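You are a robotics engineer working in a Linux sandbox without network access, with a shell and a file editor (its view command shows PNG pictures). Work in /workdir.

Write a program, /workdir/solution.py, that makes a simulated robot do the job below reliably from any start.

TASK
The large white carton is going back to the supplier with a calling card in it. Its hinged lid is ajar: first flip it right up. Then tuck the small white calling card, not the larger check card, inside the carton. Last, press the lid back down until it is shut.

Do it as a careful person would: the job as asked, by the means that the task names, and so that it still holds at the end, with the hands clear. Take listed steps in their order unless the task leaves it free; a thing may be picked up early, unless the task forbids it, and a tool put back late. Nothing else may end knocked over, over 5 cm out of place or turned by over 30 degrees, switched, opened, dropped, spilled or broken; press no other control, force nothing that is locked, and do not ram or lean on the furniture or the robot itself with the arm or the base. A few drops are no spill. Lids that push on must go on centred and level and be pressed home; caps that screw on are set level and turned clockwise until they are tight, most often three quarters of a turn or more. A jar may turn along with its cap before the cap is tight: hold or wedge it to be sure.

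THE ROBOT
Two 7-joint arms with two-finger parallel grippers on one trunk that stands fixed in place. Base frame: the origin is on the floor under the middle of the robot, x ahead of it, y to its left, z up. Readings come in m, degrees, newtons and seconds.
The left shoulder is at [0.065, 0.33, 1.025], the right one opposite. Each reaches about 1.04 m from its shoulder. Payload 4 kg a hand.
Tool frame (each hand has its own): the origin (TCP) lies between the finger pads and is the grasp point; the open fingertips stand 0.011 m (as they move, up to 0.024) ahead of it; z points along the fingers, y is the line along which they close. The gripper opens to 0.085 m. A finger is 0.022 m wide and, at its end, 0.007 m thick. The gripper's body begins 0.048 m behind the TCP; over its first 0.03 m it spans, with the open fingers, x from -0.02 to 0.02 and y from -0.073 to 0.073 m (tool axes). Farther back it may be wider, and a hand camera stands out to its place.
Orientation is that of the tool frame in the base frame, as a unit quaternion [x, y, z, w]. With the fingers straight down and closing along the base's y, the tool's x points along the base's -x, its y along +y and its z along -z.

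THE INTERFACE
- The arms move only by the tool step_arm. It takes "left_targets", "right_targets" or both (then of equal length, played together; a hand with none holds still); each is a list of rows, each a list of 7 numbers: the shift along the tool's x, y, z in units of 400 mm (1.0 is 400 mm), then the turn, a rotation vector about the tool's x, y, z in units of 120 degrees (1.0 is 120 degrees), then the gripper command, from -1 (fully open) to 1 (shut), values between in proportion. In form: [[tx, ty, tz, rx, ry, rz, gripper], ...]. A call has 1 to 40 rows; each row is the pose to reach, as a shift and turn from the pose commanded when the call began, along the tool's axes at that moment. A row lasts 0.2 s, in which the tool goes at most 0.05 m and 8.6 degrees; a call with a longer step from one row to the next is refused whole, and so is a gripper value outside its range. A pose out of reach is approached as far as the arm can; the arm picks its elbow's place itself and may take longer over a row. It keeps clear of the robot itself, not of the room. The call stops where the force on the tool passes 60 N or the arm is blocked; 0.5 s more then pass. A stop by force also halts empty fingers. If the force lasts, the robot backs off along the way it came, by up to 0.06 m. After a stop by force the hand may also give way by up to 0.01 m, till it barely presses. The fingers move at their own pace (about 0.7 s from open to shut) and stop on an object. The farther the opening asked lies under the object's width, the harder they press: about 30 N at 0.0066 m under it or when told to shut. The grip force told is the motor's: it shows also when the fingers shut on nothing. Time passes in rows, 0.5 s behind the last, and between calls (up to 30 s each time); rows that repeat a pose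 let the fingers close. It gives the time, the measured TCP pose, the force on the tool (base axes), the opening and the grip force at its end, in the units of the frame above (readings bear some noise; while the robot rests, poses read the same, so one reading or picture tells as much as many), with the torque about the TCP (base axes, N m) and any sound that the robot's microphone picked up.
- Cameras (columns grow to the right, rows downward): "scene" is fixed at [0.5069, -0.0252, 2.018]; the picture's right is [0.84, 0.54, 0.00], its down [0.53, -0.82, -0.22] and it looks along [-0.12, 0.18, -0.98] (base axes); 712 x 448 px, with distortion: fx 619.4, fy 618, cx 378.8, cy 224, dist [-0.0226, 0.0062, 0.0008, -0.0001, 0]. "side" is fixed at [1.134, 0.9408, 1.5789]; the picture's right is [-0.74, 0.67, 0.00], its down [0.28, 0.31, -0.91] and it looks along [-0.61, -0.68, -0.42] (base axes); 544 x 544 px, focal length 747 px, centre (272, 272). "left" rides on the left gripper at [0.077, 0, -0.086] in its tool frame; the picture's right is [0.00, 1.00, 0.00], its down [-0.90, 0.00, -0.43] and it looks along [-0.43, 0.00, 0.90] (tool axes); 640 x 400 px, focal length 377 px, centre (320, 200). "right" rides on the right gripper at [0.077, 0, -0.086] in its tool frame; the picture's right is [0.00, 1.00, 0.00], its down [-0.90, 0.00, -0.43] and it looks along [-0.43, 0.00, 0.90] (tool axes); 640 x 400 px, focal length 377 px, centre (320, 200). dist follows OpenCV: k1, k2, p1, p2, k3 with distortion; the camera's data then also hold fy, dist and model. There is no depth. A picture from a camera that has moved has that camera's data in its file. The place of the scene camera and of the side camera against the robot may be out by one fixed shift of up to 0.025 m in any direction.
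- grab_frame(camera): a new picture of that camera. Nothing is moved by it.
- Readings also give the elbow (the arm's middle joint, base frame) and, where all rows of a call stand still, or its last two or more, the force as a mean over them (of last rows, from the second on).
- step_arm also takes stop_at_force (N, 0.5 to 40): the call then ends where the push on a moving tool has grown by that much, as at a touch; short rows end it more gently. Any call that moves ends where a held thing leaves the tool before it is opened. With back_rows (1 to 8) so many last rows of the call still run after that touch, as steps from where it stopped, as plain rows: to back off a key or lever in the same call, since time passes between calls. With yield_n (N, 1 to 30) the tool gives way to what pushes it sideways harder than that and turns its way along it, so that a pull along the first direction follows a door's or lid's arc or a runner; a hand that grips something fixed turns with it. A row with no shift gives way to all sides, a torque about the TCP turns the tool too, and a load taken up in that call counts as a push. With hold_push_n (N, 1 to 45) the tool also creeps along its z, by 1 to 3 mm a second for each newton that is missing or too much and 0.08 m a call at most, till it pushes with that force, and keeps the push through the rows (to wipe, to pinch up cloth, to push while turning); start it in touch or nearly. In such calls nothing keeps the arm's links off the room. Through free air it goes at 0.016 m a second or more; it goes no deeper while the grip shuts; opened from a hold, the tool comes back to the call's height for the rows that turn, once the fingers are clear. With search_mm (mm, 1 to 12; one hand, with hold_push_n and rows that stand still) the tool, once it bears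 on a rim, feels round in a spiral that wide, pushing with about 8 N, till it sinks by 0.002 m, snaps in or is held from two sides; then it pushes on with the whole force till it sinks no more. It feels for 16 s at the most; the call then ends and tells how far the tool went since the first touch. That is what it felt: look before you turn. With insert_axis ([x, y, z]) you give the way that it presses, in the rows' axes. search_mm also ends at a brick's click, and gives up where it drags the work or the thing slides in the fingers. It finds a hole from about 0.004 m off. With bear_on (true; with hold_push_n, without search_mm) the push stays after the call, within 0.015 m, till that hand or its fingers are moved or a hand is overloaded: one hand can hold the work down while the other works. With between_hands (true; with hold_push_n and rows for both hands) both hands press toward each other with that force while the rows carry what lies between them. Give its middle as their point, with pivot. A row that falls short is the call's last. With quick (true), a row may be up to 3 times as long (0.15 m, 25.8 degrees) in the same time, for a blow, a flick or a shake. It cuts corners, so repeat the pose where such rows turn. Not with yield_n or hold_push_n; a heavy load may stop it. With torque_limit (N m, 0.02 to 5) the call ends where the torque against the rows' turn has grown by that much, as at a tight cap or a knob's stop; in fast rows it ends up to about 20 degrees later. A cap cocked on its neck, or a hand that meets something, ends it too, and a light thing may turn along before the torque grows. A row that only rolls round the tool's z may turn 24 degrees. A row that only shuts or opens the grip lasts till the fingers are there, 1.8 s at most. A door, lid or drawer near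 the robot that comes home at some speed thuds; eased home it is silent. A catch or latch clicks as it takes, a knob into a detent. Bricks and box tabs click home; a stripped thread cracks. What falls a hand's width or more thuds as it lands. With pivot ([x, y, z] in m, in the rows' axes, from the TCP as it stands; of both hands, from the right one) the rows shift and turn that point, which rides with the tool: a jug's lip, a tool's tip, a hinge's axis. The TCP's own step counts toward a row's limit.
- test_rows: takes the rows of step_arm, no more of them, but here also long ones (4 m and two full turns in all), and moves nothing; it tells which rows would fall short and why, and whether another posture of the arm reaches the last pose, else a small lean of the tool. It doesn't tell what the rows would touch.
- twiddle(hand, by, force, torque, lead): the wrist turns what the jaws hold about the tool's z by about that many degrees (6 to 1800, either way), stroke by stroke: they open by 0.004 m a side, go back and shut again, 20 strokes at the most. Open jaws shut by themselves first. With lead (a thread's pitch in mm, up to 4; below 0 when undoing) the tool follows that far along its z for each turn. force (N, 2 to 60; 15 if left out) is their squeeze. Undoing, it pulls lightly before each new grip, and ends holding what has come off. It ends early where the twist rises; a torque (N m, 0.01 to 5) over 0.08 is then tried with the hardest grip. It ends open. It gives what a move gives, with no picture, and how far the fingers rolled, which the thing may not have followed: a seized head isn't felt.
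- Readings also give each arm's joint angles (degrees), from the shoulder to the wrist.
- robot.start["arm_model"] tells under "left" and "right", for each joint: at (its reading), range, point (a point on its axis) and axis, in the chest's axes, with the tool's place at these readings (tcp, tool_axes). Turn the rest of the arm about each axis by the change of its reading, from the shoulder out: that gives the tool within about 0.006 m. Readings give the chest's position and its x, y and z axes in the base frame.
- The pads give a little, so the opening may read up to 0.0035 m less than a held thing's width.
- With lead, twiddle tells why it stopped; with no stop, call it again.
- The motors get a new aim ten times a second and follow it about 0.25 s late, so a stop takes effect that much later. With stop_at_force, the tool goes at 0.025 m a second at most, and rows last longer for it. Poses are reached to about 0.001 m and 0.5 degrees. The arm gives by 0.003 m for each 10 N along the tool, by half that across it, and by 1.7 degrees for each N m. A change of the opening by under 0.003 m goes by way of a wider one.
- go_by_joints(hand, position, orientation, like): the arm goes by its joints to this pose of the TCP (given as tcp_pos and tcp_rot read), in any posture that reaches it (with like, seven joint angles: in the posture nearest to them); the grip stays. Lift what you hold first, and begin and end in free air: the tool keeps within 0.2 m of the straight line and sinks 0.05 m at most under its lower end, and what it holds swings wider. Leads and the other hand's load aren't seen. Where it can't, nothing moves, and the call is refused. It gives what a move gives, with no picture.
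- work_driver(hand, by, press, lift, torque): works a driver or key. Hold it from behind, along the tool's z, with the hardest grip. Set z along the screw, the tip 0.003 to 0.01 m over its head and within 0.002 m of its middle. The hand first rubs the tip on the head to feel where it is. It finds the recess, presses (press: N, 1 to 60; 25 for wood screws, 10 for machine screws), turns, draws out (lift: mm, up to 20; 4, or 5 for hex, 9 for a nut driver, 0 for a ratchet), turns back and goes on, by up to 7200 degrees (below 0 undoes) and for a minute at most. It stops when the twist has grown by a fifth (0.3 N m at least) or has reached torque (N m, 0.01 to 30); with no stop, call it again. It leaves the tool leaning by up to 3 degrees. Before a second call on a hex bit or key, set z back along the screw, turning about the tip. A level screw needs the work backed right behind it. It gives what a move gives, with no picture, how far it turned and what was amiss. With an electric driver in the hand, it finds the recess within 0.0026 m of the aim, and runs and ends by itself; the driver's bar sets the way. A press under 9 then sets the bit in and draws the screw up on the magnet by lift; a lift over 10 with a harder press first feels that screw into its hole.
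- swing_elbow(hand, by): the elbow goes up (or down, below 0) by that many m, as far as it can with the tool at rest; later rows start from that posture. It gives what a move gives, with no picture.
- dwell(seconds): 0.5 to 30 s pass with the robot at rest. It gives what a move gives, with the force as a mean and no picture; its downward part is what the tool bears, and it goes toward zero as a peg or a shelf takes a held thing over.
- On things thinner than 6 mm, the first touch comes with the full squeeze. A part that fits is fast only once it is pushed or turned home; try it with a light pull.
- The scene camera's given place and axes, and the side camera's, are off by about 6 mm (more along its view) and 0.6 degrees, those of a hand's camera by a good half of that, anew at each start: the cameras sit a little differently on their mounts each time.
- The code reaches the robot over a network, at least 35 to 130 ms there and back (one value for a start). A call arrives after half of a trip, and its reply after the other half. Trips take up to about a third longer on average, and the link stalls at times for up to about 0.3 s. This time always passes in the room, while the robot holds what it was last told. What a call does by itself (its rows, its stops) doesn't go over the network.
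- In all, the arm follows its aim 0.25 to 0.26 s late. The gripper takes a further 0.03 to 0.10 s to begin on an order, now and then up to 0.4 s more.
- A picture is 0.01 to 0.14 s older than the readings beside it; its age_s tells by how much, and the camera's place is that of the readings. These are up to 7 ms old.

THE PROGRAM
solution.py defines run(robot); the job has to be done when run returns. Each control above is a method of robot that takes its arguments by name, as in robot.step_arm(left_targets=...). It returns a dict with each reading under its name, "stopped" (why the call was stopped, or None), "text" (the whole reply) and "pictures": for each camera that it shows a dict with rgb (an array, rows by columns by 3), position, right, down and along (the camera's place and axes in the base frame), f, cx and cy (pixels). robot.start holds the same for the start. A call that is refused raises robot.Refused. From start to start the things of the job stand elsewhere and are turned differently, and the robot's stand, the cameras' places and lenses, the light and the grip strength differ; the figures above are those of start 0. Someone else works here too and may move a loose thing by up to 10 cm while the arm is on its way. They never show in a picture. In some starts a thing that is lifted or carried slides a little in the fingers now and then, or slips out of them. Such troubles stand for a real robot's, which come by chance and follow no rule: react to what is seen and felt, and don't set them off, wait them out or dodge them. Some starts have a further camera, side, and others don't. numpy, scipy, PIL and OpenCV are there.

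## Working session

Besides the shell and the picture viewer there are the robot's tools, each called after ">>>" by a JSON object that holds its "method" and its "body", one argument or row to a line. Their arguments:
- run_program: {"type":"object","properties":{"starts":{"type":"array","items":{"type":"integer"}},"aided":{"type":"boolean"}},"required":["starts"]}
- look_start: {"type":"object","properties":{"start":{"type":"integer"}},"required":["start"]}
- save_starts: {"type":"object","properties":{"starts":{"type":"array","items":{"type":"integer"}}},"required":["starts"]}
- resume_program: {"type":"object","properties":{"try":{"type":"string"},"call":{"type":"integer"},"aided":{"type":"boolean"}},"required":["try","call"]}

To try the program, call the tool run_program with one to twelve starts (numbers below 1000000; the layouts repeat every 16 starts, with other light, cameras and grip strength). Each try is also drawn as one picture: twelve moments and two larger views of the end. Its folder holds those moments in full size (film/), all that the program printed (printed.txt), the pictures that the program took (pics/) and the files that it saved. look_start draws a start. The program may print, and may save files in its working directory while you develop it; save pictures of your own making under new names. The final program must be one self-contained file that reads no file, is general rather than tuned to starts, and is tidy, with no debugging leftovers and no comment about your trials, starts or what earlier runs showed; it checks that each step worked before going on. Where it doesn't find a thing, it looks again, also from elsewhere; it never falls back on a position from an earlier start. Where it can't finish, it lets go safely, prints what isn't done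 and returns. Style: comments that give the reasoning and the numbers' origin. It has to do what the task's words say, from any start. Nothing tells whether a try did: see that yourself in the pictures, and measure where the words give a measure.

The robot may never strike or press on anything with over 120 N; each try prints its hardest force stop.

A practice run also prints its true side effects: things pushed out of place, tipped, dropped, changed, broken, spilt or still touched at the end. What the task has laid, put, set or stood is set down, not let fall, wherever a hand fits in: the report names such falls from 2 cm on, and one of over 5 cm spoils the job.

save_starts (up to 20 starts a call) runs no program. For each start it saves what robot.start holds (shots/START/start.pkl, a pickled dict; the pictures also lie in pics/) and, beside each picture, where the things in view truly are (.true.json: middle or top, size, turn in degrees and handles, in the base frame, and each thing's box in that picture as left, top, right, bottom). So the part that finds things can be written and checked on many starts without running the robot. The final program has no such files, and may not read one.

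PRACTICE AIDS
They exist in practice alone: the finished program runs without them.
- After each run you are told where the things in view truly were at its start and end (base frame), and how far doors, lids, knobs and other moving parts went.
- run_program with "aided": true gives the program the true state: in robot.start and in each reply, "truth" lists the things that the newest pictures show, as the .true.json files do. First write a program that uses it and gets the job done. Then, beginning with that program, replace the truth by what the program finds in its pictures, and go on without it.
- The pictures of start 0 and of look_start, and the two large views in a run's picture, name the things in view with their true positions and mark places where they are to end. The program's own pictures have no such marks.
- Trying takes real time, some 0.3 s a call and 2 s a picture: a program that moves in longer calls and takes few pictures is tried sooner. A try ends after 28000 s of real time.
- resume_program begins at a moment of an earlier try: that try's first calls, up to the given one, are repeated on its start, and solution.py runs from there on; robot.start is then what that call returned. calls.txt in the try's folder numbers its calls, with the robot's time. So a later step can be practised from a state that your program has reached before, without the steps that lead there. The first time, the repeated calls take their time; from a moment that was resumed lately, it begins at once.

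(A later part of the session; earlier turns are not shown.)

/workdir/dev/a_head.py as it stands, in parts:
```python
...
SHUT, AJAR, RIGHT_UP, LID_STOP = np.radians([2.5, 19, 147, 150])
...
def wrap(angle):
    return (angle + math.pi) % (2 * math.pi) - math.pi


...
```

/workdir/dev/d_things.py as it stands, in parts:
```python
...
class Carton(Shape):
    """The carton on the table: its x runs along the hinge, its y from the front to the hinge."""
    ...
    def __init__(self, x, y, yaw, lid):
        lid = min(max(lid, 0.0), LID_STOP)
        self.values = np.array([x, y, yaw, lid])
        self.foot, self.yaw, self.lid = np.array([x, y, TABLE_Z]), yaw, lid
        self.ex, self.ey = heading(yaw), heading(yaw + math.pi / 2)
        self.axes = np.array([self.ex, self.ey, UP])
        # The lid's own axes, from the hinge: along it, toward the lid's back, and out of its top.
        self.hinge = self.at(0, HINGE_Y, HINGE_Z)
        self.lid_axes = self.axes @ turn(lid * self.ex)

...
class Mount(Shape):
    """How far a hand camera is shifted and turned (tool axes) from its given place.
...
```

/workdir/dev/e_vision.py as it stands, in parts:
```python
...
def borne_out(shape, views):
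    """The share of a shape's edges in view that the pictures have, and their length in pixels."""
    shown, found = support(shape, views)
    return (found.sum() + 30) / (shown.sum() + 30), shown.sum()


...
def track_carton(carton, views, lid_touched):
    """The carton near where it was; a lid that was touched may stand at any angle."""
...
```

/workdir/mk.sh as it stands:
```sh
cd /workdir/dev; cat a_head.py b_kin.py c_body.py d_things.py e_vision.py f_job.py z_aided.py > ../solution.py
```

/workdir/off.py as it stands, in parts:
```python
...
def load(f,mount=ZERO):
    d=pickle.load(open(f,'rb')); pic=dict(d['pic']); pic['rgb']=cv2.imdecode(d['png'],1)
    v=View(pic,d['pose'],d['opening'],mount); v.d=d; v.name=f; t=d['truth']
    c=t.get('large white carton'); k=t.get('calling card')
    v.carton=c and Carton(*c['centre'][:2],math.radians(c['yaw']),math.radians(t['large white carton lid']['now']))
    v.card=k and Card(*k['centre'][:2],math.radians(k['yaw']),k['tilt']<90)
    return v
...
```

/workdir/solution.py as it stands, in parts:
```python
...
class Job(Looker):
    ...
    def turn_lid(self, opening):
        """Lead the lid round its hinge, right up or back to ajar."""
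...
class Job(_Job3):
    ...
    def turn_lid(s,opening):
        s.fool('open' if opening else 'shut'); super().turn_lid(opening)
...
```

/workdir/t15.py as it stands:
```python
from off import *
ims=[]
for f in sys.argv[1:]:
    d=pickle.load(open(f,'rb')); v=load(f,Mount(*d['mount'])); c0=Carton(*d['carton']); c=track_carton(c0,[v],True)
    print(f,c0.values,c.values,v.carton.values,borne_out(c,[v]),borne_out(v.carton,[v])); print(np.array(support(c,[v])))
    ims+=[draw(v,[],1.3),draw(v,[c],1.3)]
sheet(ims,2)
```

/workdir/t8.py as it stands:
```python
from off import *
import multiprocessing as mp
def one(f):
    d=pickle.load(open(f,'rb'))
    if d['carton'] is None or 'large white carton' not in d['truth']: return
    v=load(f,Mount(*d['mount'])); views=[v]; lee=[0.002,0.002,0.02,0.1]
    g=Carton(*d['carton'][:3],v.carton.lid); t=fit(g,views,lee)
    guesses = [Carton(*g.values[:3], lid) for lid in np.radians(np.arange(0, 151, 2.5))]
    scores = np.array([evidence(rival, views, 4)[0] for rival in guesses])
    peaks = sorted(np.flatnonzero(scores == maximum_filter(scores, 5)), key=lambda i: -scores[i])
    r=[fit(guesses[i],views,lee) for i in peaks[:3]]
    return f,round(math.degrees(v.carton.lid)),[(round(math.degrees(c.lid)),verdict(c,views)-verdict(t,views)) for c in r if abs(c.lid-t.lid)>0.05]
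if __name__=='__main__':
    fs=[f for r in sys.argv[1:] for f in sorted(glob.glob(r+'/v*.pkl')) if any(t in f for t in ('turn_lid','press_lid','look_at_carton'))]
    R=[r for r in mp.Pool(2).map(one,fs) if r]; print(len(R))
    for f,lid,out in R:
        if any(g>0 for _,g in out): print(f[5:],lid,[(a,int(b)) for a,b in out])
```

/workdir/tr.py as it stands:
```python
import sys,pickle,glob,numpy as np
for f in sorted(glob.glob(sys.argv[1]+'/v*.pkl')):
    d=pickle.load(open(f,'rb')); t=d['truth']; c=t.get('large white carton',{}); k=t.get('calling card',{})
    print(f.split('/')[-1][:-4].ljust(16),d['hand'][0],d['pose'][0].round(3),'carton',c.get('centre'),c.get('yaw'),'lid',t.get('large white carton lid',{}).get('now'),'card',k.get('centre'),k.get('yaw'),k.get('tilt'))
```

>>> {"method": "run_program", "body": {
  "starts": [80,81,82,83,87,88,89,90,91,92,94,95],
  "aided": true
}}

```text
start 80: the program ran to its end; ended at 363 s after 161 calls; force stops 0; side effects: none; picture: runs/025_start80/film.png
truly, at the start (base frame, m): large white carton lid middle [0.508, 0.348, 1.059], turned to 19.1 degrees (shut 0.0, open 150.0); calling card middle [0.5, -0.021, 0.93], turned 156.0 degrees; large white carton middle [0.507, 0.349, 0.985], turned -136.0 degrees; suction cup middle [0.48, 0.312, 0.953], turned 180.0 degrees; suction cup middle [0.507, 0.349, 0.953], turned 180.0 degrees; pass tray middle [0.694, -0.26, 0.955], turned -90.0 degrees; top right drawer middle [0.579, -0.345, 0.798], slid to 0.0 (shut 0.0, open 0.38); suction cup middle [0.534, 0.386, 0.953], turned 180.0 degrees; reject tray middle [0.694, -0.5, 0.955], turned -90.0 degrees; ash grey dummy cheese middle [0.664, -0.085, 0.947], turned -90.0 degrees
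truly, at the end (base frame, m): large white carton lid middle [0.506, 0.35, 1.042], turned to -0.0 degrees (shut 0.0, open 150.0); calling card middle [0.517, 0.357, 0.96], turned -136.0 degrees; large white carton middle [0.508, 0.349, 0.985], turned -136.0 degrees; suction cup middle [0.481, 0.312, 0.953], turned -180.0 degrees
truly, parts that move: large white carton lid turns from 0 (shut) to 150 (open) degrees: 19.1 at the start, -0 to 147.6 on the way, -0 at the end; top right drawer slides from 0 (shut) to 380 (open) mm: 0 at the start, 0 to 0 on the way, 0 at the end; second right drawer slides from 0 (shut) to 380 (open) mm: 0 at the start, 0 to 0 on the way, 0 at the end
While trying to tuck the card in: TEST DROP.
Done: the card is in the carton and its lid is shut.

start 81: the program ran to its end; ended at 227 s after 111 calls; force stops 0; side effects: none; picture: runs/025_start81/film.png
truly, at the start (base frame, m): large white carton lid middle [0.601, 0.162, 1.059], turned to 19.1 degrees (shut 0.0, open 150.0); calling card middle [0.688, -0.189, 0.93], turned 160.0 degrees; large white carton middle [0.601, 0.163, 0.985], turned -153.0 degrees; suction cup middle [0.601, 0.163, 0.953], turned 163.0 degrees; suction cup middle [0.637, 0.191, 0.953], turned 163.0 degrees
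truly, at the end (base frame, m): large white carton lid middle [0.601, 0.164, 1.042], turned to -0.0 degrees (shut 0.0, open 150.0); calling card middle [0.562, 0.179, 0.954], turned -172.0 degrees
truly, parts that move: large white carton lid turns from 0 (shut) to 150 (open) degrees: 19.1 at the start, -0 to 147.5 on the way, -0 at the end; gauge power key slides from 0 (shut) to 2 (open) mm: -0 at the start, -0 to -0 on the way, -0 at the end
While trying to tuck the card in: TEST DROP.
Done: the card is in the carton and its lid is shut.

start 82: the program ran to its end; ended at 446 s after 204 calls; force stops 0; side effects: none; picture: runs/025_start82/film.png
truly, at the start (base frame, m): large white carton lid middle [0.543, 0.338, 1.059], turned to 19.1 degrees (shut 0.0, open 150.0); calling card middle [0.471, -0.056, 0.93], turned 75.0 degrees; large white carton middle [0.542, 0.338, 0.985], turned -87.0 degrees; suction cup middle [0.532, 0.383, 0.953], turned -131.0 degrees; suction cup middle [0.542, 0.338, 0.953], turned -131.0 degrees; suction cup middle [0.552, 0.293, 0.953], turned -131.0 degrees; pass tray middle [0.744, -0.31, 0.955], turned -90.0 degrees; top right drawer middle [0.629, -0.395, 0.798], slid to 0.0 (shut 0.0, open 0.38); round dummy cheese middle [0.754, -0.265, 0.954], turned -90.0 degrees; ash grey dummy cheese middle [0.714, -0.135, 0.947], turned -90.0 degrees; undersized dummy cheese middle [0.744, -0.51, 0.947], turned -90.0 degrees
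truly, at the end (base frame, m): large white carton lid middle [0.541, 0.34, 1.042], turned to -0.0 degrees (shut 0.0, open 150.0); calling card middle [0.542, 0.351, 0.961], turned -87.0 degrees; large white carton middle [0.543, 0.34, 0.985], turned -87.0 degrees
truly, parts that move: large white carton lid turns from 0 (shut) to 150 (open) degrees: 19.1 at the start, -0 to 149.5 on the way, -0 at the end; top right drawer slides from 0 (shut) to 380 (open) mm: 0 at the start, 0 to 0 on the way, 0 at the end; bench scale tare button slides from 0 (shut) to 2 (open) mm: -0 at the start, -0 to -0 on the way, -0 at the end; second right drawer slides from 0 (shut) to 380 (open) mm: 0 at the start, 0 to 0 on the way, 0 at the end; top left drawer slides from 0 (shut) to 380 (open) mm: 0 at the start, 0 to 0 on the way, 0 at the end; inspection lamp key slides from 0 (shut) to 2 (open) mm: -0 at the start, -0 to -0 on the way, -0 at the end
While trying to tuck the card in: TEST DROP.
While trying to tuck the card in: the fingers came up empty.
Done: the card is in the carton and its lid is shut.

start 83: the program ran to its end; ended at 341 s after 167 calls; force stops 0; side effects: none; picture: runs/025_start83/film.png
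truly, at the start (base frame, m): large white carton lid middle [0.507, 0.175, 1.059], turned to 19.1 degrees (shut 0.0, open 150.0); calling card middle [0.48, -0.129, 0.93], turned 19.0 degrees; large white carton middle [0.507, 0.174, 0.985], turned -1.0 degrees; suction cup middle [0.507, 0.174, 0.953], turned -45.0 degrees; suction cup middle [0.552, 0.181, 0.953], turned -45.0 degrees; ash grey dummy cheese middle [0.68, -0.135, 0.947], turned -90.0 degrees
truly, at the end (base frame, m): large white carton lid middle [0.508, 0.172, 1.042], turned to -0.0 degrees (shut 0.0, open 150.0); calling card middle [0.518, 0.176, 0.962], turned -1.0 degrees; large white carton middle [0.508, 0.174, 0.985], turned -1.0 degrees
truly, parts that move: large white carton lid turns from 0 (shut) to 150 (open) degrees: 19.1 at the start, -0 to 146.6 on the way, -0 at the end; top right drawer slides from 0 (shut) to 380 (open) mm: 0 at the start, 0 to 0 on the way, 0 at the end; second right drawer slides from 0 (shut) to 380 (open) mm: 0 at the start, 0 to 0 on the way, 0 at the end
While trying to tuck the card in: the card is not where it was.
While trying to tuck the card in: TEST DROP.
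Done: the card is in the carton and its lid is shut.

start 87: the program ran to its end; ended at 325 s after 157 calls; force stops 0; side effects: none; picture: runs/025_start87/film.png
truly, at the start (base frame, m): large white carton lid middle [0.515, 0.134, 1.059], turned to 19.1 degrees (shut 0.0, open 150.0); calling card middle [0.596, -0.194, 0.93], turned -112.0 degrees; large white carton middle [0.516, 0.135, 0.985], turned 135.0 degrees
truly, at the end (base frame, m): large white carton lid middle [0.518, 0.135, 1.042], turned to -0.0 degrees (shut 0.0, open 150.0); calling card middle [0.524, 0.127, 0.961], turned -43.0 degrees
truly, parts that move: large white carton lid turns from 0 (shut) to 150 (open) degrees: 19.1 at the start, -0 to 145.9 on the way, -0 at the end; top right drawer slides from 0 (shut) to 380 (open) mm: 0 at the start, 0 to 0 on the way, 0 at the end; gauge power key slides from 0 (shut) to 2 (open) mm: -0 at the start, -0 to -0 on the way, -0 at the end
While trying to tuck the card in: the card has slipped from the fingers.
Done: the card is in the carton and its lid is shut.

start 88: the program ran to its end; ended at 400 s after 203 calls; force stops 0; side effects: none; picture: runs/025_start88/film.png
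truly, at the start (base frame, m): large white carton lid middle [0.538, -0.084, 1.059], turned to 19.1 degrees (shut 0.0, open 150.0); calling card middle [0.566, -0.296, 0.93], turned -103.0 degrees; large white carton middle [0.537, -0.083, 0.985], turned -124.0 degrees; suction cup middle [0.556, -0.041, 0.953], turned -168.0 degrees; suction cup middle [0.537, -0.083, 0.953], turned -168.0 degrees; suction cup middle [0.518, -0.125, 0.953], turned -168.0 degrees; round dummy cheese middle [0.698, 0.14, 0.963], turned -90.0 degrees
truly, at the end (base frame, m): large white carton lid middle [0.538, -0.082, 1.042], turned to -0.0 degrees (shut 0.0, open 150.0); calling card middle [0.543, -0.099, 0.96], turned -111.0 degrees
truly, parts that move: large white carton lid turns from 0 (shut) to 150 (open) degrees: 19.1 at the start, -0 to 146.3 on the way, -0 at the end; top right drawer slides from 0 (shut) to 380 (open) mm: 0 at the start, 0 to 0 on the way, 0 at the end; second right drawer slides from 0 (shut) to 380 (open) mm: 0 at the start, 0 to 0 on the way, 0 at the end
While trying to tuck the card in: TEST DROP.
While trying to press the lid shut: the carton is not where it was.
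While trying to press the lid shut: the carton is not where it was.
Done: the card is in the carton and its lid is shut.

start 89: the program ran to its end; ended at 489 s after 207 calls; force stops 0; side effects: none; picture: runs/025_start89/film.png
truly, at the start (base frame, m): large white carton lid middle [0.524, 0.302, 1.059], turned to 19.1 degrees (shut 0.0, open 150.0); calling card middle [0.557, 0.109, 0.93], turned -179.0 degrees; large white carton middle [0.525, 0.302, 0.985], turned 86.0 degrees; top right drawer middle [0.579, -0.345, 0.798], slid to 0.0 (shut 0.0, open 0.38); pass tray middle [0.716, -0.26, 0.955], turned -90.0 degrees; reject tray middle [0.716, -0.5, 0.955], turned -90.0 degrees; ash grey dummy cheese middle [0.686, -0.085, 0.947], turned -90.0 degrees
truly, at the end (base frame, m): large white carton lid middle [0.527, 0.302, 1.042], turned to -0.0 degrees (shut 0.0, open 150.0); calling card middle [0.527, 0.291, 0.961], turned -94.0 degrees; large white carton middle [0.525, 0.302, 0.985], turned 86.0 degrees
truly, parts that move: large white carton lid turns from 0 (shut) to 150 (open) degrees: 19.1 at the start, -0 to 146 on the way, -0 at the end; top right drawer slides from 0 (shut) to 380 (open) mm: 0 at the start, 0 to 0 on the way, 0 at the end; bench scale tare button slides from 0 (shut) to 2 (open) mm: -0 at the start, -0 to -0 on the way, -0 at the end
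While trying to tuck the card in: TEST DROP.
Done: the card is in the carton and its lid is shut.

start 90: the program ran to its end; ended at 239 s after 113 calls; force stops 0; side effects: none; picture: runs/025_start90/film.png
truly, at the start (base frame, m): large white carton lid middle [0.557, 0.171, 1.059], turned to 19.1 degrees (shut 0.0, open 150.0); calling card middle [0.63, -0.053, 0.93], turned 2.0 degrees; large white carton middle [0.557, 0.17, 0.985], turned 37.0 degrees; suction cup middle [0.526, 0.136, 0.953], turned -7.0 degrees; suction cup middle [0.557, 0.17, 0.953], turned -7.0 degrees; suction cup middle [0.588, 0.204, 0.953], turned -7.0 degrees
truly, at the end (base frame, m): large white carton lid middle [0.559, 0.168, 1.042], turned to -0.0 degrees (shut 0.0, open 150.0); calling card middle [0.497, 0.138, 0.958], turned -53.0 degrees
truly, parts that move: large white carton lid turns from 0 (shut) to 150 (open) degrees: 19.1 at the start, -0 to 147.1 on the way, -0 at the end; top right drawer slides from 0 (shut) to 380 (open) mm: 0 at the start, 0 to 0 on the way, 0 at the end
While trying to tuck the card in: TEST DROP.
Done: the card is in the carton and its lid is shut.

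start 91: the program ran to its end; ended at 254 s after 124 calls; force stops 0; side effects: none; picture: runs/025_start91/film.png
truly, at the start (base frame, m): large white carton lid middle [0.639, 0.091, 1.059], turned to 19.1 degrees (shut 0.0, open 150.0); calling card middle [0.551, -0.113, 0.93], turned 128.0 degrees; large white carton middle [0.638, 0.091, 0.985], turned -76.0 degrees
truly, at the end (base frame, m): large white carton lid middle [0.637, 0.09, 1.042], turned to -0.0 degrees (shut 0.0, open 150.0); calling card middle [0.647, 0.081, 0.963], turned 86.0 degrees
truly, parts that move: large white carton lid turns from 0 (shut) to 150 (open) degrees: 19.1 at the start, -0 to 148.1 on the way, -0 at the end; top right drawer slides from 0 (shut) to 380 (open) mm: 0 at the start, 0 to 0 on the way, 0 at the end; vacuum valve turns from 0 (shut) to 90 (open) degrees: 0 at the start, 0 to 0 on the way, 0 at the end; gauge power key slides from 0 (shut) to 2 (open) mm: -0 at the start, -0 to -0 on the way, -0 at the end
While trying to tuck the card in: TEST DROP.
Done: the card is in the carton and its lid is shut.

start 92: the program ran to its end; ended at 386 s after 153 calls; force stops 0; side effects: none; picture: runs/025_start92/film.png
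truly, at the start (base frame, m): large white carton lid middle [0.467, 0.029, 1.059], turned to 19.1 degrees (shut 0.0, open 150.0); calling card middle [0.495, -0.174, 0.93], turned 10.0 degrees; large white carton top [0.466, 0.029, 0.934], turned -105.0 degrees; large white carton middle [0.466, 0.029, 0.985], turned -105.0 degrees; suction cup middle [0.47, 0.074, 0.953], turned -149.0 degrees; suction cup middle [0.466, 0.029, 0.953], turned -149.0 degrees; suction cup middle [0.462, -0.017, 0.953], turned -149.0 degrees; round dummy cheese middle [0.688, 0.14, 0.963], turned -90.0 degrees; ash grey dummy cheese middle [0.673, -0.135, 0.947], turned -90.0 degrees
truly, at the end (base frame, m): large white carton lid middle [0.465, 0.029, 1.042], turned to -0.0 degrees (shut 0.0, open 150.0); calling card middle [0.465, 0.017, 0.961], turned -105.0 degrees
truly, parts that move: large white carton lid turns from 0 (shut) to 150 (open) degrees: 19.1 at the start, -0 to 147.5 on the way, -0 at the end; top right drawer slides from 0 (shut) to 380 (open) mm: 0 at the start, 0 to 0 on the way, 0 at the end; second right drawer slides from 0 (shut) to 380 (open) mm: 0 at the start, 0 to 0 on the way, 0 at the end; top left drawer slides from 0 (shut) to 380 (open) mm: 0 at the start, 0 to 0 on the way, 0 at the end
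While trying to tuck the card in: TEST DROP.
Done: the card is in the carton and its lid is shut.

start 94: the program ran to its end; ended at 263 s after 114 calls; force stops 0; side effects: none; picture: runs/025_start94/film.png
truly, at the start (base frame, m): large white carton lid middle [0.477, 0.361, 1.059], turned to 19.1 degrees (shut 0.0, open 150.0); calling card middle [0.492, -0.146, 0.93], turned -176.0 degrees; large white carton top [0.477, 0.36, 0.934], turned -8.0 degrees; suction cup middle [0.431, 0.359, 0.953], turned -52.0 degrees; large white carton middle [0.477, 0.36, 0.985], turned -8.0 degrees; suction cup middle [0.477, 0.36, 0.953], turned -52.0 degrees; pass tray middle [0.664, -0.26, 0.955], turned -90.0 degrees; undersized dummy cheese middle [0.664, -0.46, 0.947], turned -90.0 degrees; round dummy cheese middle [0.674, -0.215, 0.954], turned -90.0 degrees; suction cup middle [0.523, 0.361, 0.953], turned -52.0 degrees; reject tray middle [0.664, -0.5, 0.955], turned -90.0 degrees; top right drawer middle [0.579, -0.345, 0.798], slid to 0.0 (shut 0.0, open 0.38); ash grey dummy cheese middle [0.634, -0.085, 0.947], turned -90.0 degrees; tall white dummy cheese middle [0.624, 0.34, 0.959], turned -90.0 degrees
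truly, at the end (base frame, m): large white carton lid middle [0.485, 0.358, 1.042], turned to -0.0 degrees (shut 0.0, open 150.0); calling card middle [0.457, 0.336, 0.946], turned 176.0 degrees; large white carton middle [0.485, 0.36, 0.985], turned -9.0 degrees; tall white dummy cheese middle [0.624, 0.34, 0.959], turned -90.0 degrees
truly, parts that move: large white carton lid turns from 0 (shut) to 150 (open) degrees: 19.1 at the start, -0 to 146.7 on the way, -0 at the end; top right drawer slides from 0 (shut) to 380 (open) mm: 0 at the start, 0 to 0 on the way, 0 at the end; top left drawer slides from 0 (shut) to 380 (open) mm: 0 at the start, 0 to 0 on the way, 0 at the end; second right drawer slides from 0 (shut) to 380 (open) mm: 0 at the start, 0 to 0 on the way, 0 at the end
While trying to tuck the card in: TEST DROP.
Done: the card is in the carton and its lid is shut.

start 95: the program ran to its end; ended at 299 s after 149 calls; force stops 0; side effects: none; picture: runs/025_start95/film.png
truly, at the start (base frame, m): large white carton lid middle [0.576, 0.136, 1.059], turned to 19.1 degrees (shut 0.0, open 150.0); calling card middle [0.604, -0.112, 0.93], turned -111.0 degrees; large white carton middle [0.575, 0.136, 0.985], turned -56.0 degrees; suction cup middle [0.575, 0.136, 0.953], turned -100.0 degrees; suction cup middle [0.607, 0.103, 0.953], turned -100.0 degrees
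truly, at the end (base frame, m): large white carton lid middle [0.574, 0.134, 1.042], turned to -0.0 degrees (shut 0.0, open 150.0); calling card middle [0.585, 0.128, 0.961], turned -54.0 degrees
truly, parts that move: large white carton lid turns from 0 (shut) to 150 (open) degrees: 19.1 at the start, -0 to 147.8 on the way, -0 at the end; top right drawer slides from 0 (shut) to 380 (open) mm: 0 at the start, 0 to 0 on the way, 0 at the end
While trying to tuck the card in: TEST DROP.
Done: the card is in the carton and its lid is shut.
```

```bash
cd /workdir; grep -c "foot of the carton" runs/025*/log.txt | tr '\n' ' '; echo; for s in 80 81 82 83 88 89 90 91 92 94 95; do echo "== $s $(grep 'DROP AT' runs/025_start$s/log.txt | head -1)"; python tr.py runs/025_start$s | grep -m1 look_for_card | cut -c1-140; grep -A60 "TEST DROP" runs/025_start$s/log.txt | grep -c "genexpr> None"; done; grep -B12 -A3 "came up empty" runs/025_start82/log.txt | cut -c1-170; grep -B4 -A6 "not where" runs/025_start88/log.txt | cut -c1-170
```

```text
runs/025_start80/log.txt:0 runs/025_start81/log.txt:0 runs/025_start82/log.txt:0 runs/025_start83/log.txt:0 runs/025_start87/log.txt:0 runs/025_start88/log.txt:0 runs/025_start89/log.txt:0 runs/025_start90/log.txt:0 runs/025_start91/log.txt:0 runs/025_start92/log.txt:0 runs/025_start94/log.txt:0 runs/025_start95/log.txt:0 
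== 80 [165 v14] DROP AT 0.03103638538414523
v016_look_for_card l [0.47  0.2   1.124] carton [0.508, 0.349, 0.985] -136.0 lid 147.5 card [0.431, 0.211, 0.93] -157.0 0
0
== 81 [142 v13] DROP AT -0.006011285024863363
v015_look_for_card l [0.567 0.13  1.124] carton [0.602, 0.163, 0.985] -152.0 lid 147.5 card [0.561, 0.179, 0.954] -172.0 100
4
== 82 [168 v14] DROP AT 0.033888930060053814
v016_look_for_card l [0.501 0.217 1.124] carton [0.541, 0.338, 0.985] -88.0 lid 148.1 card [0.569, 0.211, 0.93] 151.0 0
0
== 83 [173 v17] DROP AT 0.005901871809718483
v012_look_for_card r [ 0.448 -0.161  1.125] carton [0.507, 0.174, 0.985] -1.0 lid 146.5 card [0.492, -0.197, 0.93] 22.0 0
0
== 88 [172 v16] DROP AT 0.03346199914265274
v018_look_for_card r [ 0.489 -0.231  1.124] carton [0.539, -0.083, 0.985] -123.0 lid 146.2 card [0.502, -0.247, 0.93] 38.0 0
0
== 89 [242 v17] DROP AT 0.02948632073107304
v019_look_for_card l [0.463 0.194 1.124] carton [0.525, 0.302, 0.985] 86.0 lid 145.9 card [0.58, 0.179, 0.93] -21.0 180
0
== 90 [153 v13] DROP AT -0.002653944341956061
v015_look_for_card l [0.507 0.14  1.124] carton [0.557, 0.17, 0.985] 37.0 lid 147.1 card [0.497, 0.138, 0.958] -53.0 62
4
== 91 [163 v15] DROP AT -0.007904636044457155
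v017_look_for_card l [0.585 0.066 1.124] carton [0.638, 0.091, 0.985] -76.0 lid 148.1 card [0.646, 0.081, 0.963] 86.0 127
4
== 92 [226 v16] DROP AT -0.00755506479459979
v018_look_for_card l [ 0.464 -0.01   1.124] carton [0.466, 0.029, 0.985] -105.0 lid 147.4 card [0.445, -0.198, 0.93] -1.0 0
1
== 94 [163 v14] DROP AT 0.003989572745815927
v016_look_for_card l [0.46  0.344 1.124] carton [0.483, 0.36, 0.985] -8.0 lid 146.6 card [0.456, 0.335, 0.946] 178.0 143
4
== 95 [141 v13] DROP AT 0.03991753195509651
v015_look_for_card r [ 0.54  -0.022  1.124] carton [0.575, 0.136, 0.985] -56.0 lid 147.7 card [0.577, 0.008, 0.93] -39.0 180
0
[210 v18] card see_card True [569.9 211.1 151.4] depth 118.4 ('err', array([0.9, 0.1, 0.4]))
  feel True 8.3 of 16.0
[234 v20] card see_card True [492.7  89.9 180.7] depth 41.2 ('err', array([ 0.7,  0.9, -0.3]))
[243 v20] begin the card left merit 21.1 cost 0.0 [28. 28. -0. 75.  0. 77. 92.] [ 0.46  0.08  0.93  0.17  0.16 -0.   -0.    0.    4.19] 16s
[243 v21] card see_card True [491.9  88.  180.7] depth 40.4 ('err', array([-0.1, -1. , -0.3]))
  feel True 8.3 of 16.0
[254 v22] card see_card True [459.4  81.5 188.9] depth 7.8 ('err', array([-0.6, -1.5, -0.1]))
[269 v22] begin the card's overhanging end left merit -0.7 cost 10.9 [ 80.  47. -10. 133. -96. -98. -90.] [ 0.08  0.15  1.    0.14  0.   -1.57  0.02] 22s
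  feel True 6.6 of 20.0
[277 v23] DROP AT 0.033888930060053814
[281 v24] carton ('err', array([ 0.8,  1.3, -0.3,  1.9]), 'lid', 150.0) [  1. 876.]
[284 v25] carton ('err', array([-0.9,  0.2,  0. ,  1.9]), 'lid', 150.0) [   0.99 1188.  ]
[284 v25] HITCH the fingers came up empty
POSTURE [ 8.  3.  0. 83.  0. 85.  6.] [ 0.   3.5 -9.  82.7  0.9 84.7  5.5]
[302 v25] begin a place to look from right merit 20.9 cost 0.0 [46. 16. -0. 76.  0. 69. -1.] False 29s
[302 v26] card <genexpr> True [526.4  20.7 187.9] depth 74.8 ('err', array([ 0.4,  0.7, -0.1]))
[288 v28] == tuck the card in True real 559s
[298 v28] begin the lid right merit 18.1 cost 1.0 [-29.  17.   0. 104. -66.  71.  25.] [ 1.    0.    0.52 -1.    0.  ] 15s
[298 v29] carton ('err', array([1.4, 0.2, 0. , 3.7]), 'lid', 150.0) [  0.92 792.  ]
[300 v30] carton None None
[303 v30] HITCH the carton is not where it was
[309 v30] begin a place to look from left merit 19.9 cost 0 [-14.   6.   0.  59. -22.  91.   5.] False 9s
[315 v31] begin a place to look from left merit 19.4 cost 0 [ 69.  17.  33.  56.  15.  89. -34.] False 7s
[315 v32] located carton ('err', array([ 1.6, -1.2, -0.2,  3.7]), 'lid', 150.0) edge [ 0.4509 -0.0013]
[328 v32] begin a place to look from right merit 14.9 cost 6.1 [-23.  -5.  -0. 113. -55.  65.   1.] False 17s
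[328 v33] carton ('err', array([ 2. ,  0.3, -0.4,  3.7]), 'lid', 150.0) [   0.98 1260.  ]
[330 v33] begin the lid right merit 19.3 cost 1.0 [-45.  18. -21. 104. -61.  66.  22.] [ 1.    0.    0.52 -1.    0.  ] 4s
[330 v34] carton ('err', array([ 1.3,  0.5, -0. ,  3.7]), 'lid', 150.0) [  0.92 748.  ]
[332 v35] carton None None
[335 v35] HITCH the carton is not where it was
[342 v35] begin a place to look from left merit 19.8 cost 0 [-14.   6.   0.  59. -22.  91.   5.] False 9s
[347 v36] begin a place to look from left merit 19.4 cost 0 [ 69.  17.  33.  56.  15.  89. -34.] False 6s
[347 v37] located carton ('err', array([ 1. , -0.7, -0.2,  3.7]), 'lid', 150.0) edge [ 0.4509 -0.0013]
[359 v37] begin a place to look from right merit 14.9 cost 6.1 [-23.  -5.   0. 113. -55.  65.   1.] False 15s
[359 v38] carton ('err', array([ 1.5,  0.2, -0.2,  3.7]), 'lid', 150.0) [   0.99 1248.  ]
[362 v38] begin the lid right merit 19.3 cost 1.0 [-45.  18. -21. 103. -61.  66.  22.] [ 1.    0.    0.52 -1.    0.  ] 3s
```

```bash
cd /workdir; cat > t19.py <<'E'
from off import *
for r in sys.argv[1:]:
    c=None
    for f in sorted(glob.glob(r+'/v*.pkl')):
        if not any(t in f for t in ('turn_lid','look_inside','carry','look_at_carton')): continue
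        d=pickle.load(open(f,'rb'))
        if d['carton'] is None or d['carton'][3]<2.6: continue
        v=load(f,Mount(*d['mount'])); c=track_carton(c or Carton(*d['carton']),[v],False)
        e=c.values-v.carton.values; e[2]=wrap(e[2]); print(f[5:],(e*[1000,1000,57.3,57.3]).round(1),np.round(borne_out(c,[v]),2))
E
python t19.py runs/025_start88 | head -8; python - <<'E'
def sub(f,a,b):
    s=open(f).read(); assert s.count(a)==1,(f,a,s.count(a)); open(f,'w').write(s.replace(a,b))
sub('/workdir/dev/d_things.py','''        lid = min(max(lid, 0.0), LID_STOP)
''','''        # Mirrored at its stops, not clipped, so that a fit that has reached one can come back.
        lid = LID_STOP - abs(LID_STOP - abs(lid))
''')
E
sh mk.sh; echo after; python t19.py runs/025_start88 runs/024_start76 runs/025_start82 | head -24; python t15.py runs/023_start50/v034*.pkl runs/020_start10/v022*.pkl runs/024_start70/v033*.pkl | grep runs; python t8.py runs/025_start8*
```

```text
025_start88/v026_carry_card.pkl [-0.1  3.  -0.2  3.8] [  0.99 468.  ]
025_start88/v027_carry_card.pkl [ 0.4  1.8 -1.2  1.9] [  1. 868.]
025_start88/v029_turn_lid.pkl [1.4 0.2 0.1 0.8] [  1. 784.]
025_start88/v030_turn_lid.pkl [ 1.9  2.2  0.4 -0. ] [  0.98 808.  ]
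025_start88/v033_look_at_carton.pkl [ 1.9  0.3 -0.3  0.1] [   0.99 1276.  ]
025_start88/v034_turn_lid.pkl [1.3 0.3 0.1 0.7] [  0.98 760.  ]
025_start88/v035_turn_lid.pkl [1.6 1.5 0.3 0.3] [  1. 808.]
025_start88/v038_look_at_carton.pkl [ 1.6  0.1 -0.2  0. ] [   0.98 1280.  ]
after
025_start88/v026_carry_card.pkl [-0.   3.2 -0.2  3.8] [  0.99 468.  ]
025_start88/v027_carry_card.pkl [ 0.4  1.9 -1.2  1.8] [  1. 868.]
025_start88/v029_turn_lid.pkl [1.4 0.2 0.1 0.8] [  1. 784.]
025_start88/v030_turn_lid.pkl [ 1.9  2.2  0.4 -0. ] [  0.98 808.  ]
025_start88/v033_look_at_carton.pkl [ 1.9  0.3 -0.3  0.1] [   0.99 1276.  ]
025_start88/v034_turn_lid.pkl [1.3 0.3 0.1 0.7] [  0.98 760.  ]
025_start88/v035_turn_lid.pkl [1.6 1.5 0.3 0.3] [  1. 804.]
025_start88/v038_look_at_carton.pkl [ 1.6  0.1 -0.2  0. ] [   0.98 1280.  ]
025_start88/v039_turn_lid.pkl [ 1.4 -0.1  0.1  0.8] [  0.99 764.  ]
025_start88/v040_turn_lid.pkl [ 5.   6.5 -1.   0.1] [  0.96 816.  ]
024_start76/v021_turn_lid.pkl [-0.3 -2.5 -0.5 -0.1] [  0.98 868.  ]
024_start76/v022_turn_lid.pkl [-0.5 -2.7 -0.6  0. ] [   0.99 1112.  ]
025_start82/v009_look_inside.pkl [ 2.5 -0.3  0.5 -0.3] [  1. 948.]
025_start82/v025_carry_card.pkl [ 1.3 -1.   0.3  0.9] [   0.99 1184.  ]
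025_start82/v032_carry_card.pkl [ 1.2  1.8 -0.6  1.6] [  0.99 348.  ]
025_start82/v033_carry_card.pkl [-1.  -1.7  0.2  1.8] [   0.99 1172.  ]
025_start82/v034_look_inside.pkl [ 1.3 -0.1  0.2  0.3] [  1. 944.]
025_start82/v035_turn_lid.pkl [-0.6 -1.   1.2  0.7] [  0.99 520.  ]
025_start82/v036_turn_lid.pkl [3.5 3.2 2.2 0.3] [  0.98 660.  ]
runs/023_start50/v034_look_at_carton.pkl [0.542 0.339 4.746 0.   ] [0.541 0.339 4.742 0.   ] [ 0.542  0.339 -1.536  0.   ] (np.float64(0.9188712522045855), np.float64(1104.0)) (np.float64(0.9292035398230089), np.float64(1100.0))
runs/020_start10/v022_look_at_carton.pkl [0.555 0.169 0.657 0.   ] [0.556 0.17  0.654 0.015] [0.556 0.169 0.646 0.   ] (np.float64(0.9695431472081218), np.float64(1152.0)) (np.float64(0.9563025210084034), np.float64(1160.0))
runs/024_start70/v033_look_at_carton.pkl [0.539 0.232 5.757 0.   ] [0.541 0.23  5.759 0.003] [ 0.54   0.229 -0.524  0.   ] (np.float64(0.9850074962518741), np.float64(1304.0)) (np.float64(0.9940029985007496), np.float64(1304.0))
62
```

```bash
cd /workdir; cat > t20.py <<'E'
from off import *
import importlib.util
spec=importlib.util.spec_from_file_location('old','runs/025_start88/solution.py'); O=importlib.util.module_from_spec(spec); spec.loader.exec_module(O)
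for f in sorted(glob.glob('runs/025_start88/v0[23]*turn_lid.pkl')):
    d=pickle.load(open(f,'rb')); v=load(f,Mount(*d['mount']))
    a=O.track_carton(O.Carton(*d['carton']),[v],False); b=track_carton(Carton(*d['carton']),[v],False)
    print(f[5:],'from',repr(math.degrees(d['carton'][3])),'true',round(math.degrees(v.carton.lid),1),'| clipped',round(math.degrees(a.lid),1),round(borne_out(a,[v])[0],2),'| mirrored',round(math.degrees(b.lid),1),round(borne_out(b,[v])[0],2))
E
python t20.py
```

```text
025_start88/v029_turn_lid.pkl from 150.0 true 146.3 | clipped 150.0 0.92 | mirrored 147.1 1.0
025_start88/v030_turn_lid.pkl from 150.0 true 146.3 | clipped 150.0 0.84 | mirrored 149.9 0.81
025_start88/v034_turn_lid.pkl from 150.0 true 146.3 | clipped 150.0 0.92 | mirrored 147.1 0.98
025_start88/v035_turn_lid.pkl from 150.0 true 146.3 | clipped 150.0 0.77 | mirrored 150.0 0.81
025_start88/v039_turn_lid.pkl from 150.0 true 146.3 | clipped 150.0 0.91 | mirrored 147.2 0.99
```

```bash
cd /workdir; sh mk.sh; cat >> solution.py <<'E'
DROP=(0.002,0.018)
E
```

```text
(no output)
```

>>> {"method": "run_program", "body": {
  "starts": [76,96,97,99,100,101,102,103,106,109],
  "aided": true
}}

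```text
start 76: the program ran to its end; ended at 359 s after 166 calls; force stops 0; side effects: none; picture: runs/026_start76/film.png
truly, at the start (base frame, m): large white carton lid middle [0.467, 0.029, 1.059], turned to 19.1 degrees (shut 0.0, open 150.0); calling card middle [0.495, -0.174, 0.93], turned 10.0 degrees; large white carton top [0.466, 0.029, 0.934], turned -105.0 degrees; large white carton middle [0.466, 0.029, 0.985], turned -105.0 degrees; suction cup middle [0.47, 0.074, 0.953], turned -149.0 degrees; suction cup middle [0.466, 0.029, 0.953], turned -149.0 degrees; suction cup middle [0.462, -0.017, 0.953], turned -149.0 degrees; round dummy cheese middle [0.688, 0.14, 0.963], turned -90.0 degrees
truly, at the end (base frame, m): large white carton lid middle [0.465, 0.029, 1.042], turned to -0.0 degrees (shut 0.0, open 150.0); calling card middle [0.465, 0.017, 0.961], turned 75.0 degrees
truly, parts that move: large white carton lid turns from 0 (shut) to 150 (open) degrees: 19.1 at the start, -0 to 148 on the way, -0 at the end; top right drawer slides from 0 (shut) to 380 (open) mm: 0 at the start, 0 to 0 on the way, 0 at the end; second right drawer slides from 0 (shut) to 380 (open) mm: 0 at the start, 0 to 0 on the way, 0 at the end
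While trying to tuck the card in: TEST DROP.
Done: the card is in the carton and its lid is shut.

start 96: the program ran to its end; ended at 279 s after 120 calls; force stops 0; side effects: none; picture: runs/026_start96/film.png
truly, at the start (base frame, m): large white carton lid middle [0.508, 0.348, 1.059], turned to 19.1 degrees (shut 0.0, open 150.0); calling card middle [0.5, -0.021, 0.93], turned 156.0 degrees; large white carton middle [0.507, 0.349, 0.985], turned -136.0 degrees; suction cup middle [0.48, 0.312, 0.953], turned 180.0 degrees; pass tray middle [0.694, -0.26, 0.955], turned -90.0 degrees; suction cup middle [0.507, 0.349, 0.953], turned 180.0 degrees; undersized dummy cheese middle [0.694, -0.46, 0.947], turned -90.0 degrees; top right drawer middle [0.579, -0.345, 0.798], slid to 0.0 (shut 0.0, open 0.38); round dummy cheese middle [0.704, -0.215, 0.954], turned -90.0 degrees; reject tray middle [0.694, -0.5, 0.955], turned -90.0 degrees; ash grey dummy cheese middle [0.664, -0.085, 0.947], turned -90.0 degrees
truly, at the end (base frame, m): large white carton lid middle [0.506, 0.35, 1.042], turned to -0.0 degrees (shut 0.0, open 150.0); calling card middle [0.465, 0.332, 0.945], turned 51.0 degrees; large white carton middle [0.507, 0.349, 0.985], turned -136.0 degrees; suction cup middle [0.48, 0.312, 0.953], turned 180.0 degrees; suction cup middle [0.507, 0.349, 0.953], turned 180.0 degrees
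truly, parts that move: large white carton lid turns from 0 (shut) to 150 (open) degrees: 19.1 at the start, -0 to 146.8 on the way, -0 at the end; top right drawer slides from 0 (shut) to 380 (open) mm: 0 at the start, 0 to 0 on the way, 0 at the end; bench scale tare button slides from 0 (shut) to 2 (open) mm: -0 at the start, -0 to -0 on the way, -0 at the end; inspection lamp key slides from 0 (shut) to 2 (open) mm: -0 at the start, -0 to -0 on the way, -0 at the end
While trying to tuck the card in: TEST DROP.
Done: the card is in the carton and its lid is shut.

start 97: the program ran to its end; ended at 263 s after 126 calls; force stops 0; side effects: none; picture: runs/026_start97/film.png
truly, at the start (base frame, m): large white carton lid middle [0.601, 0.162, 1.059], turned to 19.1 degrees (shut 0.0, open 150.0); calling card middle [0.688, -0.189, 0.93], turned 160.0 degrees; large white carton middle [0.601, 0.163, 0.985], turned -153.0 degrees; suction cup middle [0.601, 0.163, 0.953], turned 163.0 degrees
truly, at the end (base frame, m): large white carton lid middle [0.604, 0.163, 1.042], turned to -0.0 degrees (shut 0.0, open 150.0); calling card middle [0.593, 0.116, 0.957], turned 29.0 degrees
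truly, parts that move: large white carton lid turns from 0 (shut) to 150 (open) degrees: 19.1 at the start, -0 to 144.7 on the way, -0 at the end; gauge power key slides from 0 (shut) to 2 (open) mm: -0 at the start, -0 to -0 on the way, -0 at the end; top right drawer slides from 0 (shut) to 380 (open) mm: 0 at the start, 0 to 0 on the way, 0 at the end
While trying to tuck the card in: the card is not where it was.
While trying to tuck the card in: TEST DROP.
Done: the card is in the carton and its lid is shut.

start 99: the program ran to its end; ended at 337 s after 160 calls; force stops 0; side effects: none; picture: runs/026_start99/film.png
truly, at the start (base frame, m): large white carton lid middle [0.507, 0.175, 1.059], turned to 19.1 degrees (shut 0.0, open 150.0); calling card middle [0.48, -0.129, 0.93], turned 19.0 degrees; large white carton top [0.507, 0.174, 0.934], turned -1.0 degrees; suction cup middle [0.462, 0.167, 0.953], turned -45.0 degrees; large white carton middle [0.507, 0.174, 0.985], turned -1.0 degrees; suction cup middle [0.507, 0.174, 0.953], turned -45.0 degrees; suction cup middle [0.552, 0.181, 0.953], turned -45.0 degrees; ash grey dummy cheese middle [0.68, -0.135, 0.947], turned -90.0 degrees
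truly, at the end (base frame, m): large white carton lid middle [0.512, 0.175, 1.042], turned to -0.0 degrees (shut 0.0, open 150.0); calling card middle [0.523, 0.177, 0.962], turned -3.0 degrees; large white carton middle [0.513, 0.177, 0.985], turned -3.0 degrees
truly, parts that move: large white carton lid turns from 0 (shut) to 150 (open) degrees: 19.1 at the start, -0 to 144.9 on the way, -0 at the end; top right drawer slides from 0 (shut) to 380 (open) mm: 0 at the start, 0 to 0 on the way, 0 at the end; second right drawer slides from 0 (shut) to 380 (open) mm: 0 at the start, 0 to 0 on the way, 0 at the end
While trying to tuck the card in: TEST DROP.
Done: the card is in the carton and its lid is shut.

start 100: the program ran to its end; ended at 319 s after 149 calls; force stops 0; side effects: none; picture: runs/026_start100/film.png
truly, at the start (base frame, m): large white carton lid middle [0.6, 0.107, 1.059], turned to 19.1 degrees (shut 0.0, open 150.0); calling card middle [0.506, -0.137, 0.93], turned -62.0 degrees; large white carton middle [0.599, 0.108, 0.985], turned -120.0 degrees
truly, at the end (base frame, m): large white carton lid middle [0.601, 0.108, 1.042], turned to -0.0 degrees (shut 0.0, open 150.0); calling card middle [0.608, 0.091, 0.96], turned 73.0 degrees
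truly, parts that move: large white carton lid turns from 0 (shut) to 150 (open) degrees: 19.1 at the start, -0 to 146.5 on the way, -0 at the end; top right drawer slides from 0 (shut) to 380 (open) mm: 0 at the start, 0 to 0 on the way, 0 at the end; second right drawer slides from 0 (shut) to 380 (open) mm: 0 at the start, 0 to 0 on the way, 0 at the end
While trying to tuck the card in: TEST DROP.
Done: the card is in the carton and its lid is shut.

start 101: the program ran to its end; ended at 311 s after 150 calls; force stops 0; side effects: none; picture: runs/026_start101/film.png
truly, at the start (base frame, m): large white carton lid middle [0.498, 0.07, 1.059], turned to 19.1 degrees (shut 0.0, open 150.0); calling card middle [0.561, -0.306, 0.93], turned 63.0 degrees; large white carton middle [0.497, 0.07, 0.985], turned -84.0 degrees; suction cup middle [0.484, 0.114, 0.953], turned -128.0 degrees; suction cup middle [0.497, 0.07, 0.953], turned -128.0 degrees; suction cup middle [0.51, 0.026, 0.953], turned -128.0 degrees; ash grey dummy cheese middle [0.661, -0.185, 0.947], turned -90.0 degrees; tall white dummy cheese middle [0.651, 0.24, 0.959], turned -90.0 degrees; round dummy cheese middle [0.676, 0.09, 0.963], turned -90.0 degrees
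truly, at the end (base frame, m): large white carton lid middle [0.495, 0.07, 1.042], turned to -0.0 degrees (shut 0.0, open 150.0); calling card middle [0.499, 0.06, 0.962], turned 96.0 degrees
truly, parts that move: large white carton lid turns from 0 (shut) to 150 (open) degrees: 19.1 at the start, -0 to 148.5 on the way, -0 at the end; top left drawer slides from 0 (shut) to 380 (open) mm: 0 at the start, 0 to 0 on the way, 0 at the end; top right drawer slides from 0 (shut) to 380 (open) mm: 0 at the start, 0 to 0 on the way, 0 at the end
While trying to tuck the card in: TEST DROP.
Done: the card is in the carton and its lid is shut.

start 102: the program ran to its end; ended at 222 s after 108 calls; force stops 0; side effects: none; picture: runs/026_start102/film.png
truly, at the start (base frame, m): large white carton lid middle [0.534, 0.233, 1.059], turned to 19.1 degrees (shut 0.0, open 150.0); calling card middle [0.587, -0.291, 0.93], turned 167.0 degrees; large white carton top [0.534, 0.232, 0.934], turned -30.0 degrees; suction cup middle [0.491, 0.248, 0.953], turned -74.0 degrees; large white carton middle [0.534, 0.232, 0.985], turned -30.0 degrees; suction cup middle [0.534, 0.232, 0.953], turned -74.0 degrees; suction cup middle [0.577, 0.216, 0.953], turned -74.0 degrees
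truly, at the end (base frame, m): large white carton lid middle [0.538, 0.229, 1.042], turned to -0.0 degrees (shut 0.0, open 150.0); calling card middle [0.576, 0.193, 0.956], turned 60.0 degrees; large white carton middle [0.539, 0.23, 0.985], turned -30.0 degrees
truly, parts that move: large white carton lid turns from 0 (shut) to 150 (open) degrees: 19.1 at the start, -0 to 147 on the way, -0 at the end; top right drawer slides from 0 (shut) to 380 (open) mm: 0 at the start, 0 to 0 on the way, 0 at the end; top left drawer slides from 0 (shut) to 380 (open) mm: 0 at the start, 0 to 0 on the way, 0 at the end
While trying to tuck the card in: TEST DROP.
Done: the card is in the carton and its lid is shut.

start 103: the program ran to its end; ended at 226 s after 111 calls; force stops 0; side effects: none; picture: runs/026_start103/film.png
truly, at the start (base frame, m): large white carton lid middle [0.515, 0.134, 1.059], turned to 19.1 degrees (shut 0.0, open 150.0); calling card middle [0.596, -0.194, 0.93], turned -113.0 degrees; large white carton middle [0.516, 0.135, 0.985], turned 135.0 degrees
truly, at the end (base frame, m): large white carton lid middle [0.518, 0.132, 1.042], turned to -0.0 degrees (shut 0.0, open 150.0); calling card middle [0.58, 0.094, 0.953], turned 47.0 degrees
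truly, parts that move: large white carton lid turns from 0 (shut) to 150 (open) degrees: 19.1 at the start, -0 to 145.9 on the way, -0 at the end; top right drawer slides from 0 (shut) to 380 (open) mm: 0 at the start, 0 to 0 on the way, 0 at the end
While trying to tuck the card in: TEST DROP.
Done: the card is in the carton and its lid is shut.

start 106: the program ran to its end; ended at 322 s after 160 calls; force stops 0; side effects: none; picture: runs/026_start106/film.png
truly, at the start (base frame, m): large white carton lid middle [0.557, 0.171, 1.059], turned to 19.1 degrees (shut 0.0, open 150.0); calling card middle [0.63, -0.053, 0.93], turned 2.0 degrees; suction cup middle [0.526, 0.136, 0.953], turned -7.0 degrees; large white carton middle [0.557, 0.17, 0.985], turned 37.0 degrees; suction cup middle [0.557, 0.17, 0.953], turned -7.0 degrees
truly, at the end (base frame, m): large white carton lid middle [0.559, 0.168, 1.042], turned to -0.0 degrees (shut 0.0, open 150.0); calling card middle [0.566, 0.175, 0.962], turned 37.0 degrees
truly, parts that move: large white carton lid turns from 0 (shut) to 150 (open) degrees: 19.1 at the start, -0 to 146.9 on the way, -0 at the end; top right drawer slides from 0 (shut) to 380 (open) mm: 0 at the start, 0 to 0 on the way, 0 at the end; second right drawer slides from 0 (shut) to 380 (open) mm: 0 at the start, 0 to 0 on the way, 0 at the end; bench scale tare button slides from 0 (shut) to 2 (open) mm: -0 at the start, -0 to -0 on the way, -0 at the end
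While trying to tuck the card in: TEST DROP.
Done: the card is in the carton and its lid is shut.

start 109: the program ran to its end; ended at 399 s after 184 calls; force stops 0; side effects: none; picture: runs/026_start109/film.png
truly, at the start (base frame, m): large white carton lid middle [0.514, -0.079, 1.059], turned to 19.1 degrees (shut 0.0, open 150.0); calling card middle [0.559, -0.25, 0.93], turned -81.0 degrees; large white carton top [0.514, -0.078, 0.934], turned -176.0 degrees; suction cup middle [0.47, -0.089, 0.953], turned 140.0 degrees; large white carton middle [0.514, -0.078, 0.985], turned -176.0 degrees; suction cup middle [0.514, -0.078, 0.953], turned 140.0 degrees; suction cup middle [0.558, -0.067, 0.953], turned 140.0 degrees; round dummy cheese middle [0.686, 0.14, 0.963], turned -90.0 degrees
truly, at the end (base frame, m): large white carton lid middle [0.517, -0.076, 1.042], turned to -0.0 degrees (shut 0.0, open 150.0); calling card middle [0.528, -0.078, 0.961], turned -175.0 degrees
truly, parts that move: large white carton lid turns from 0 (shut) to 150 (open) degrees: 19.1 at the start, -0 to 146.1 on the way, -0 at the end; top right drawer slides from 0 (shut) to 380 (open) mm: 0 at the start, 0 to 0 on the way, 0 at the end; second right drawer slides from 0 (shut) to 380 (open) mm: 0 at the start, 0 to 0 on the way, 0 at the end
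While trying to tuck the card in: TEST DROP.
While trying to tuck the card in: the card is not where it was.
Done: the card is in the carton and its lid is shut.
```

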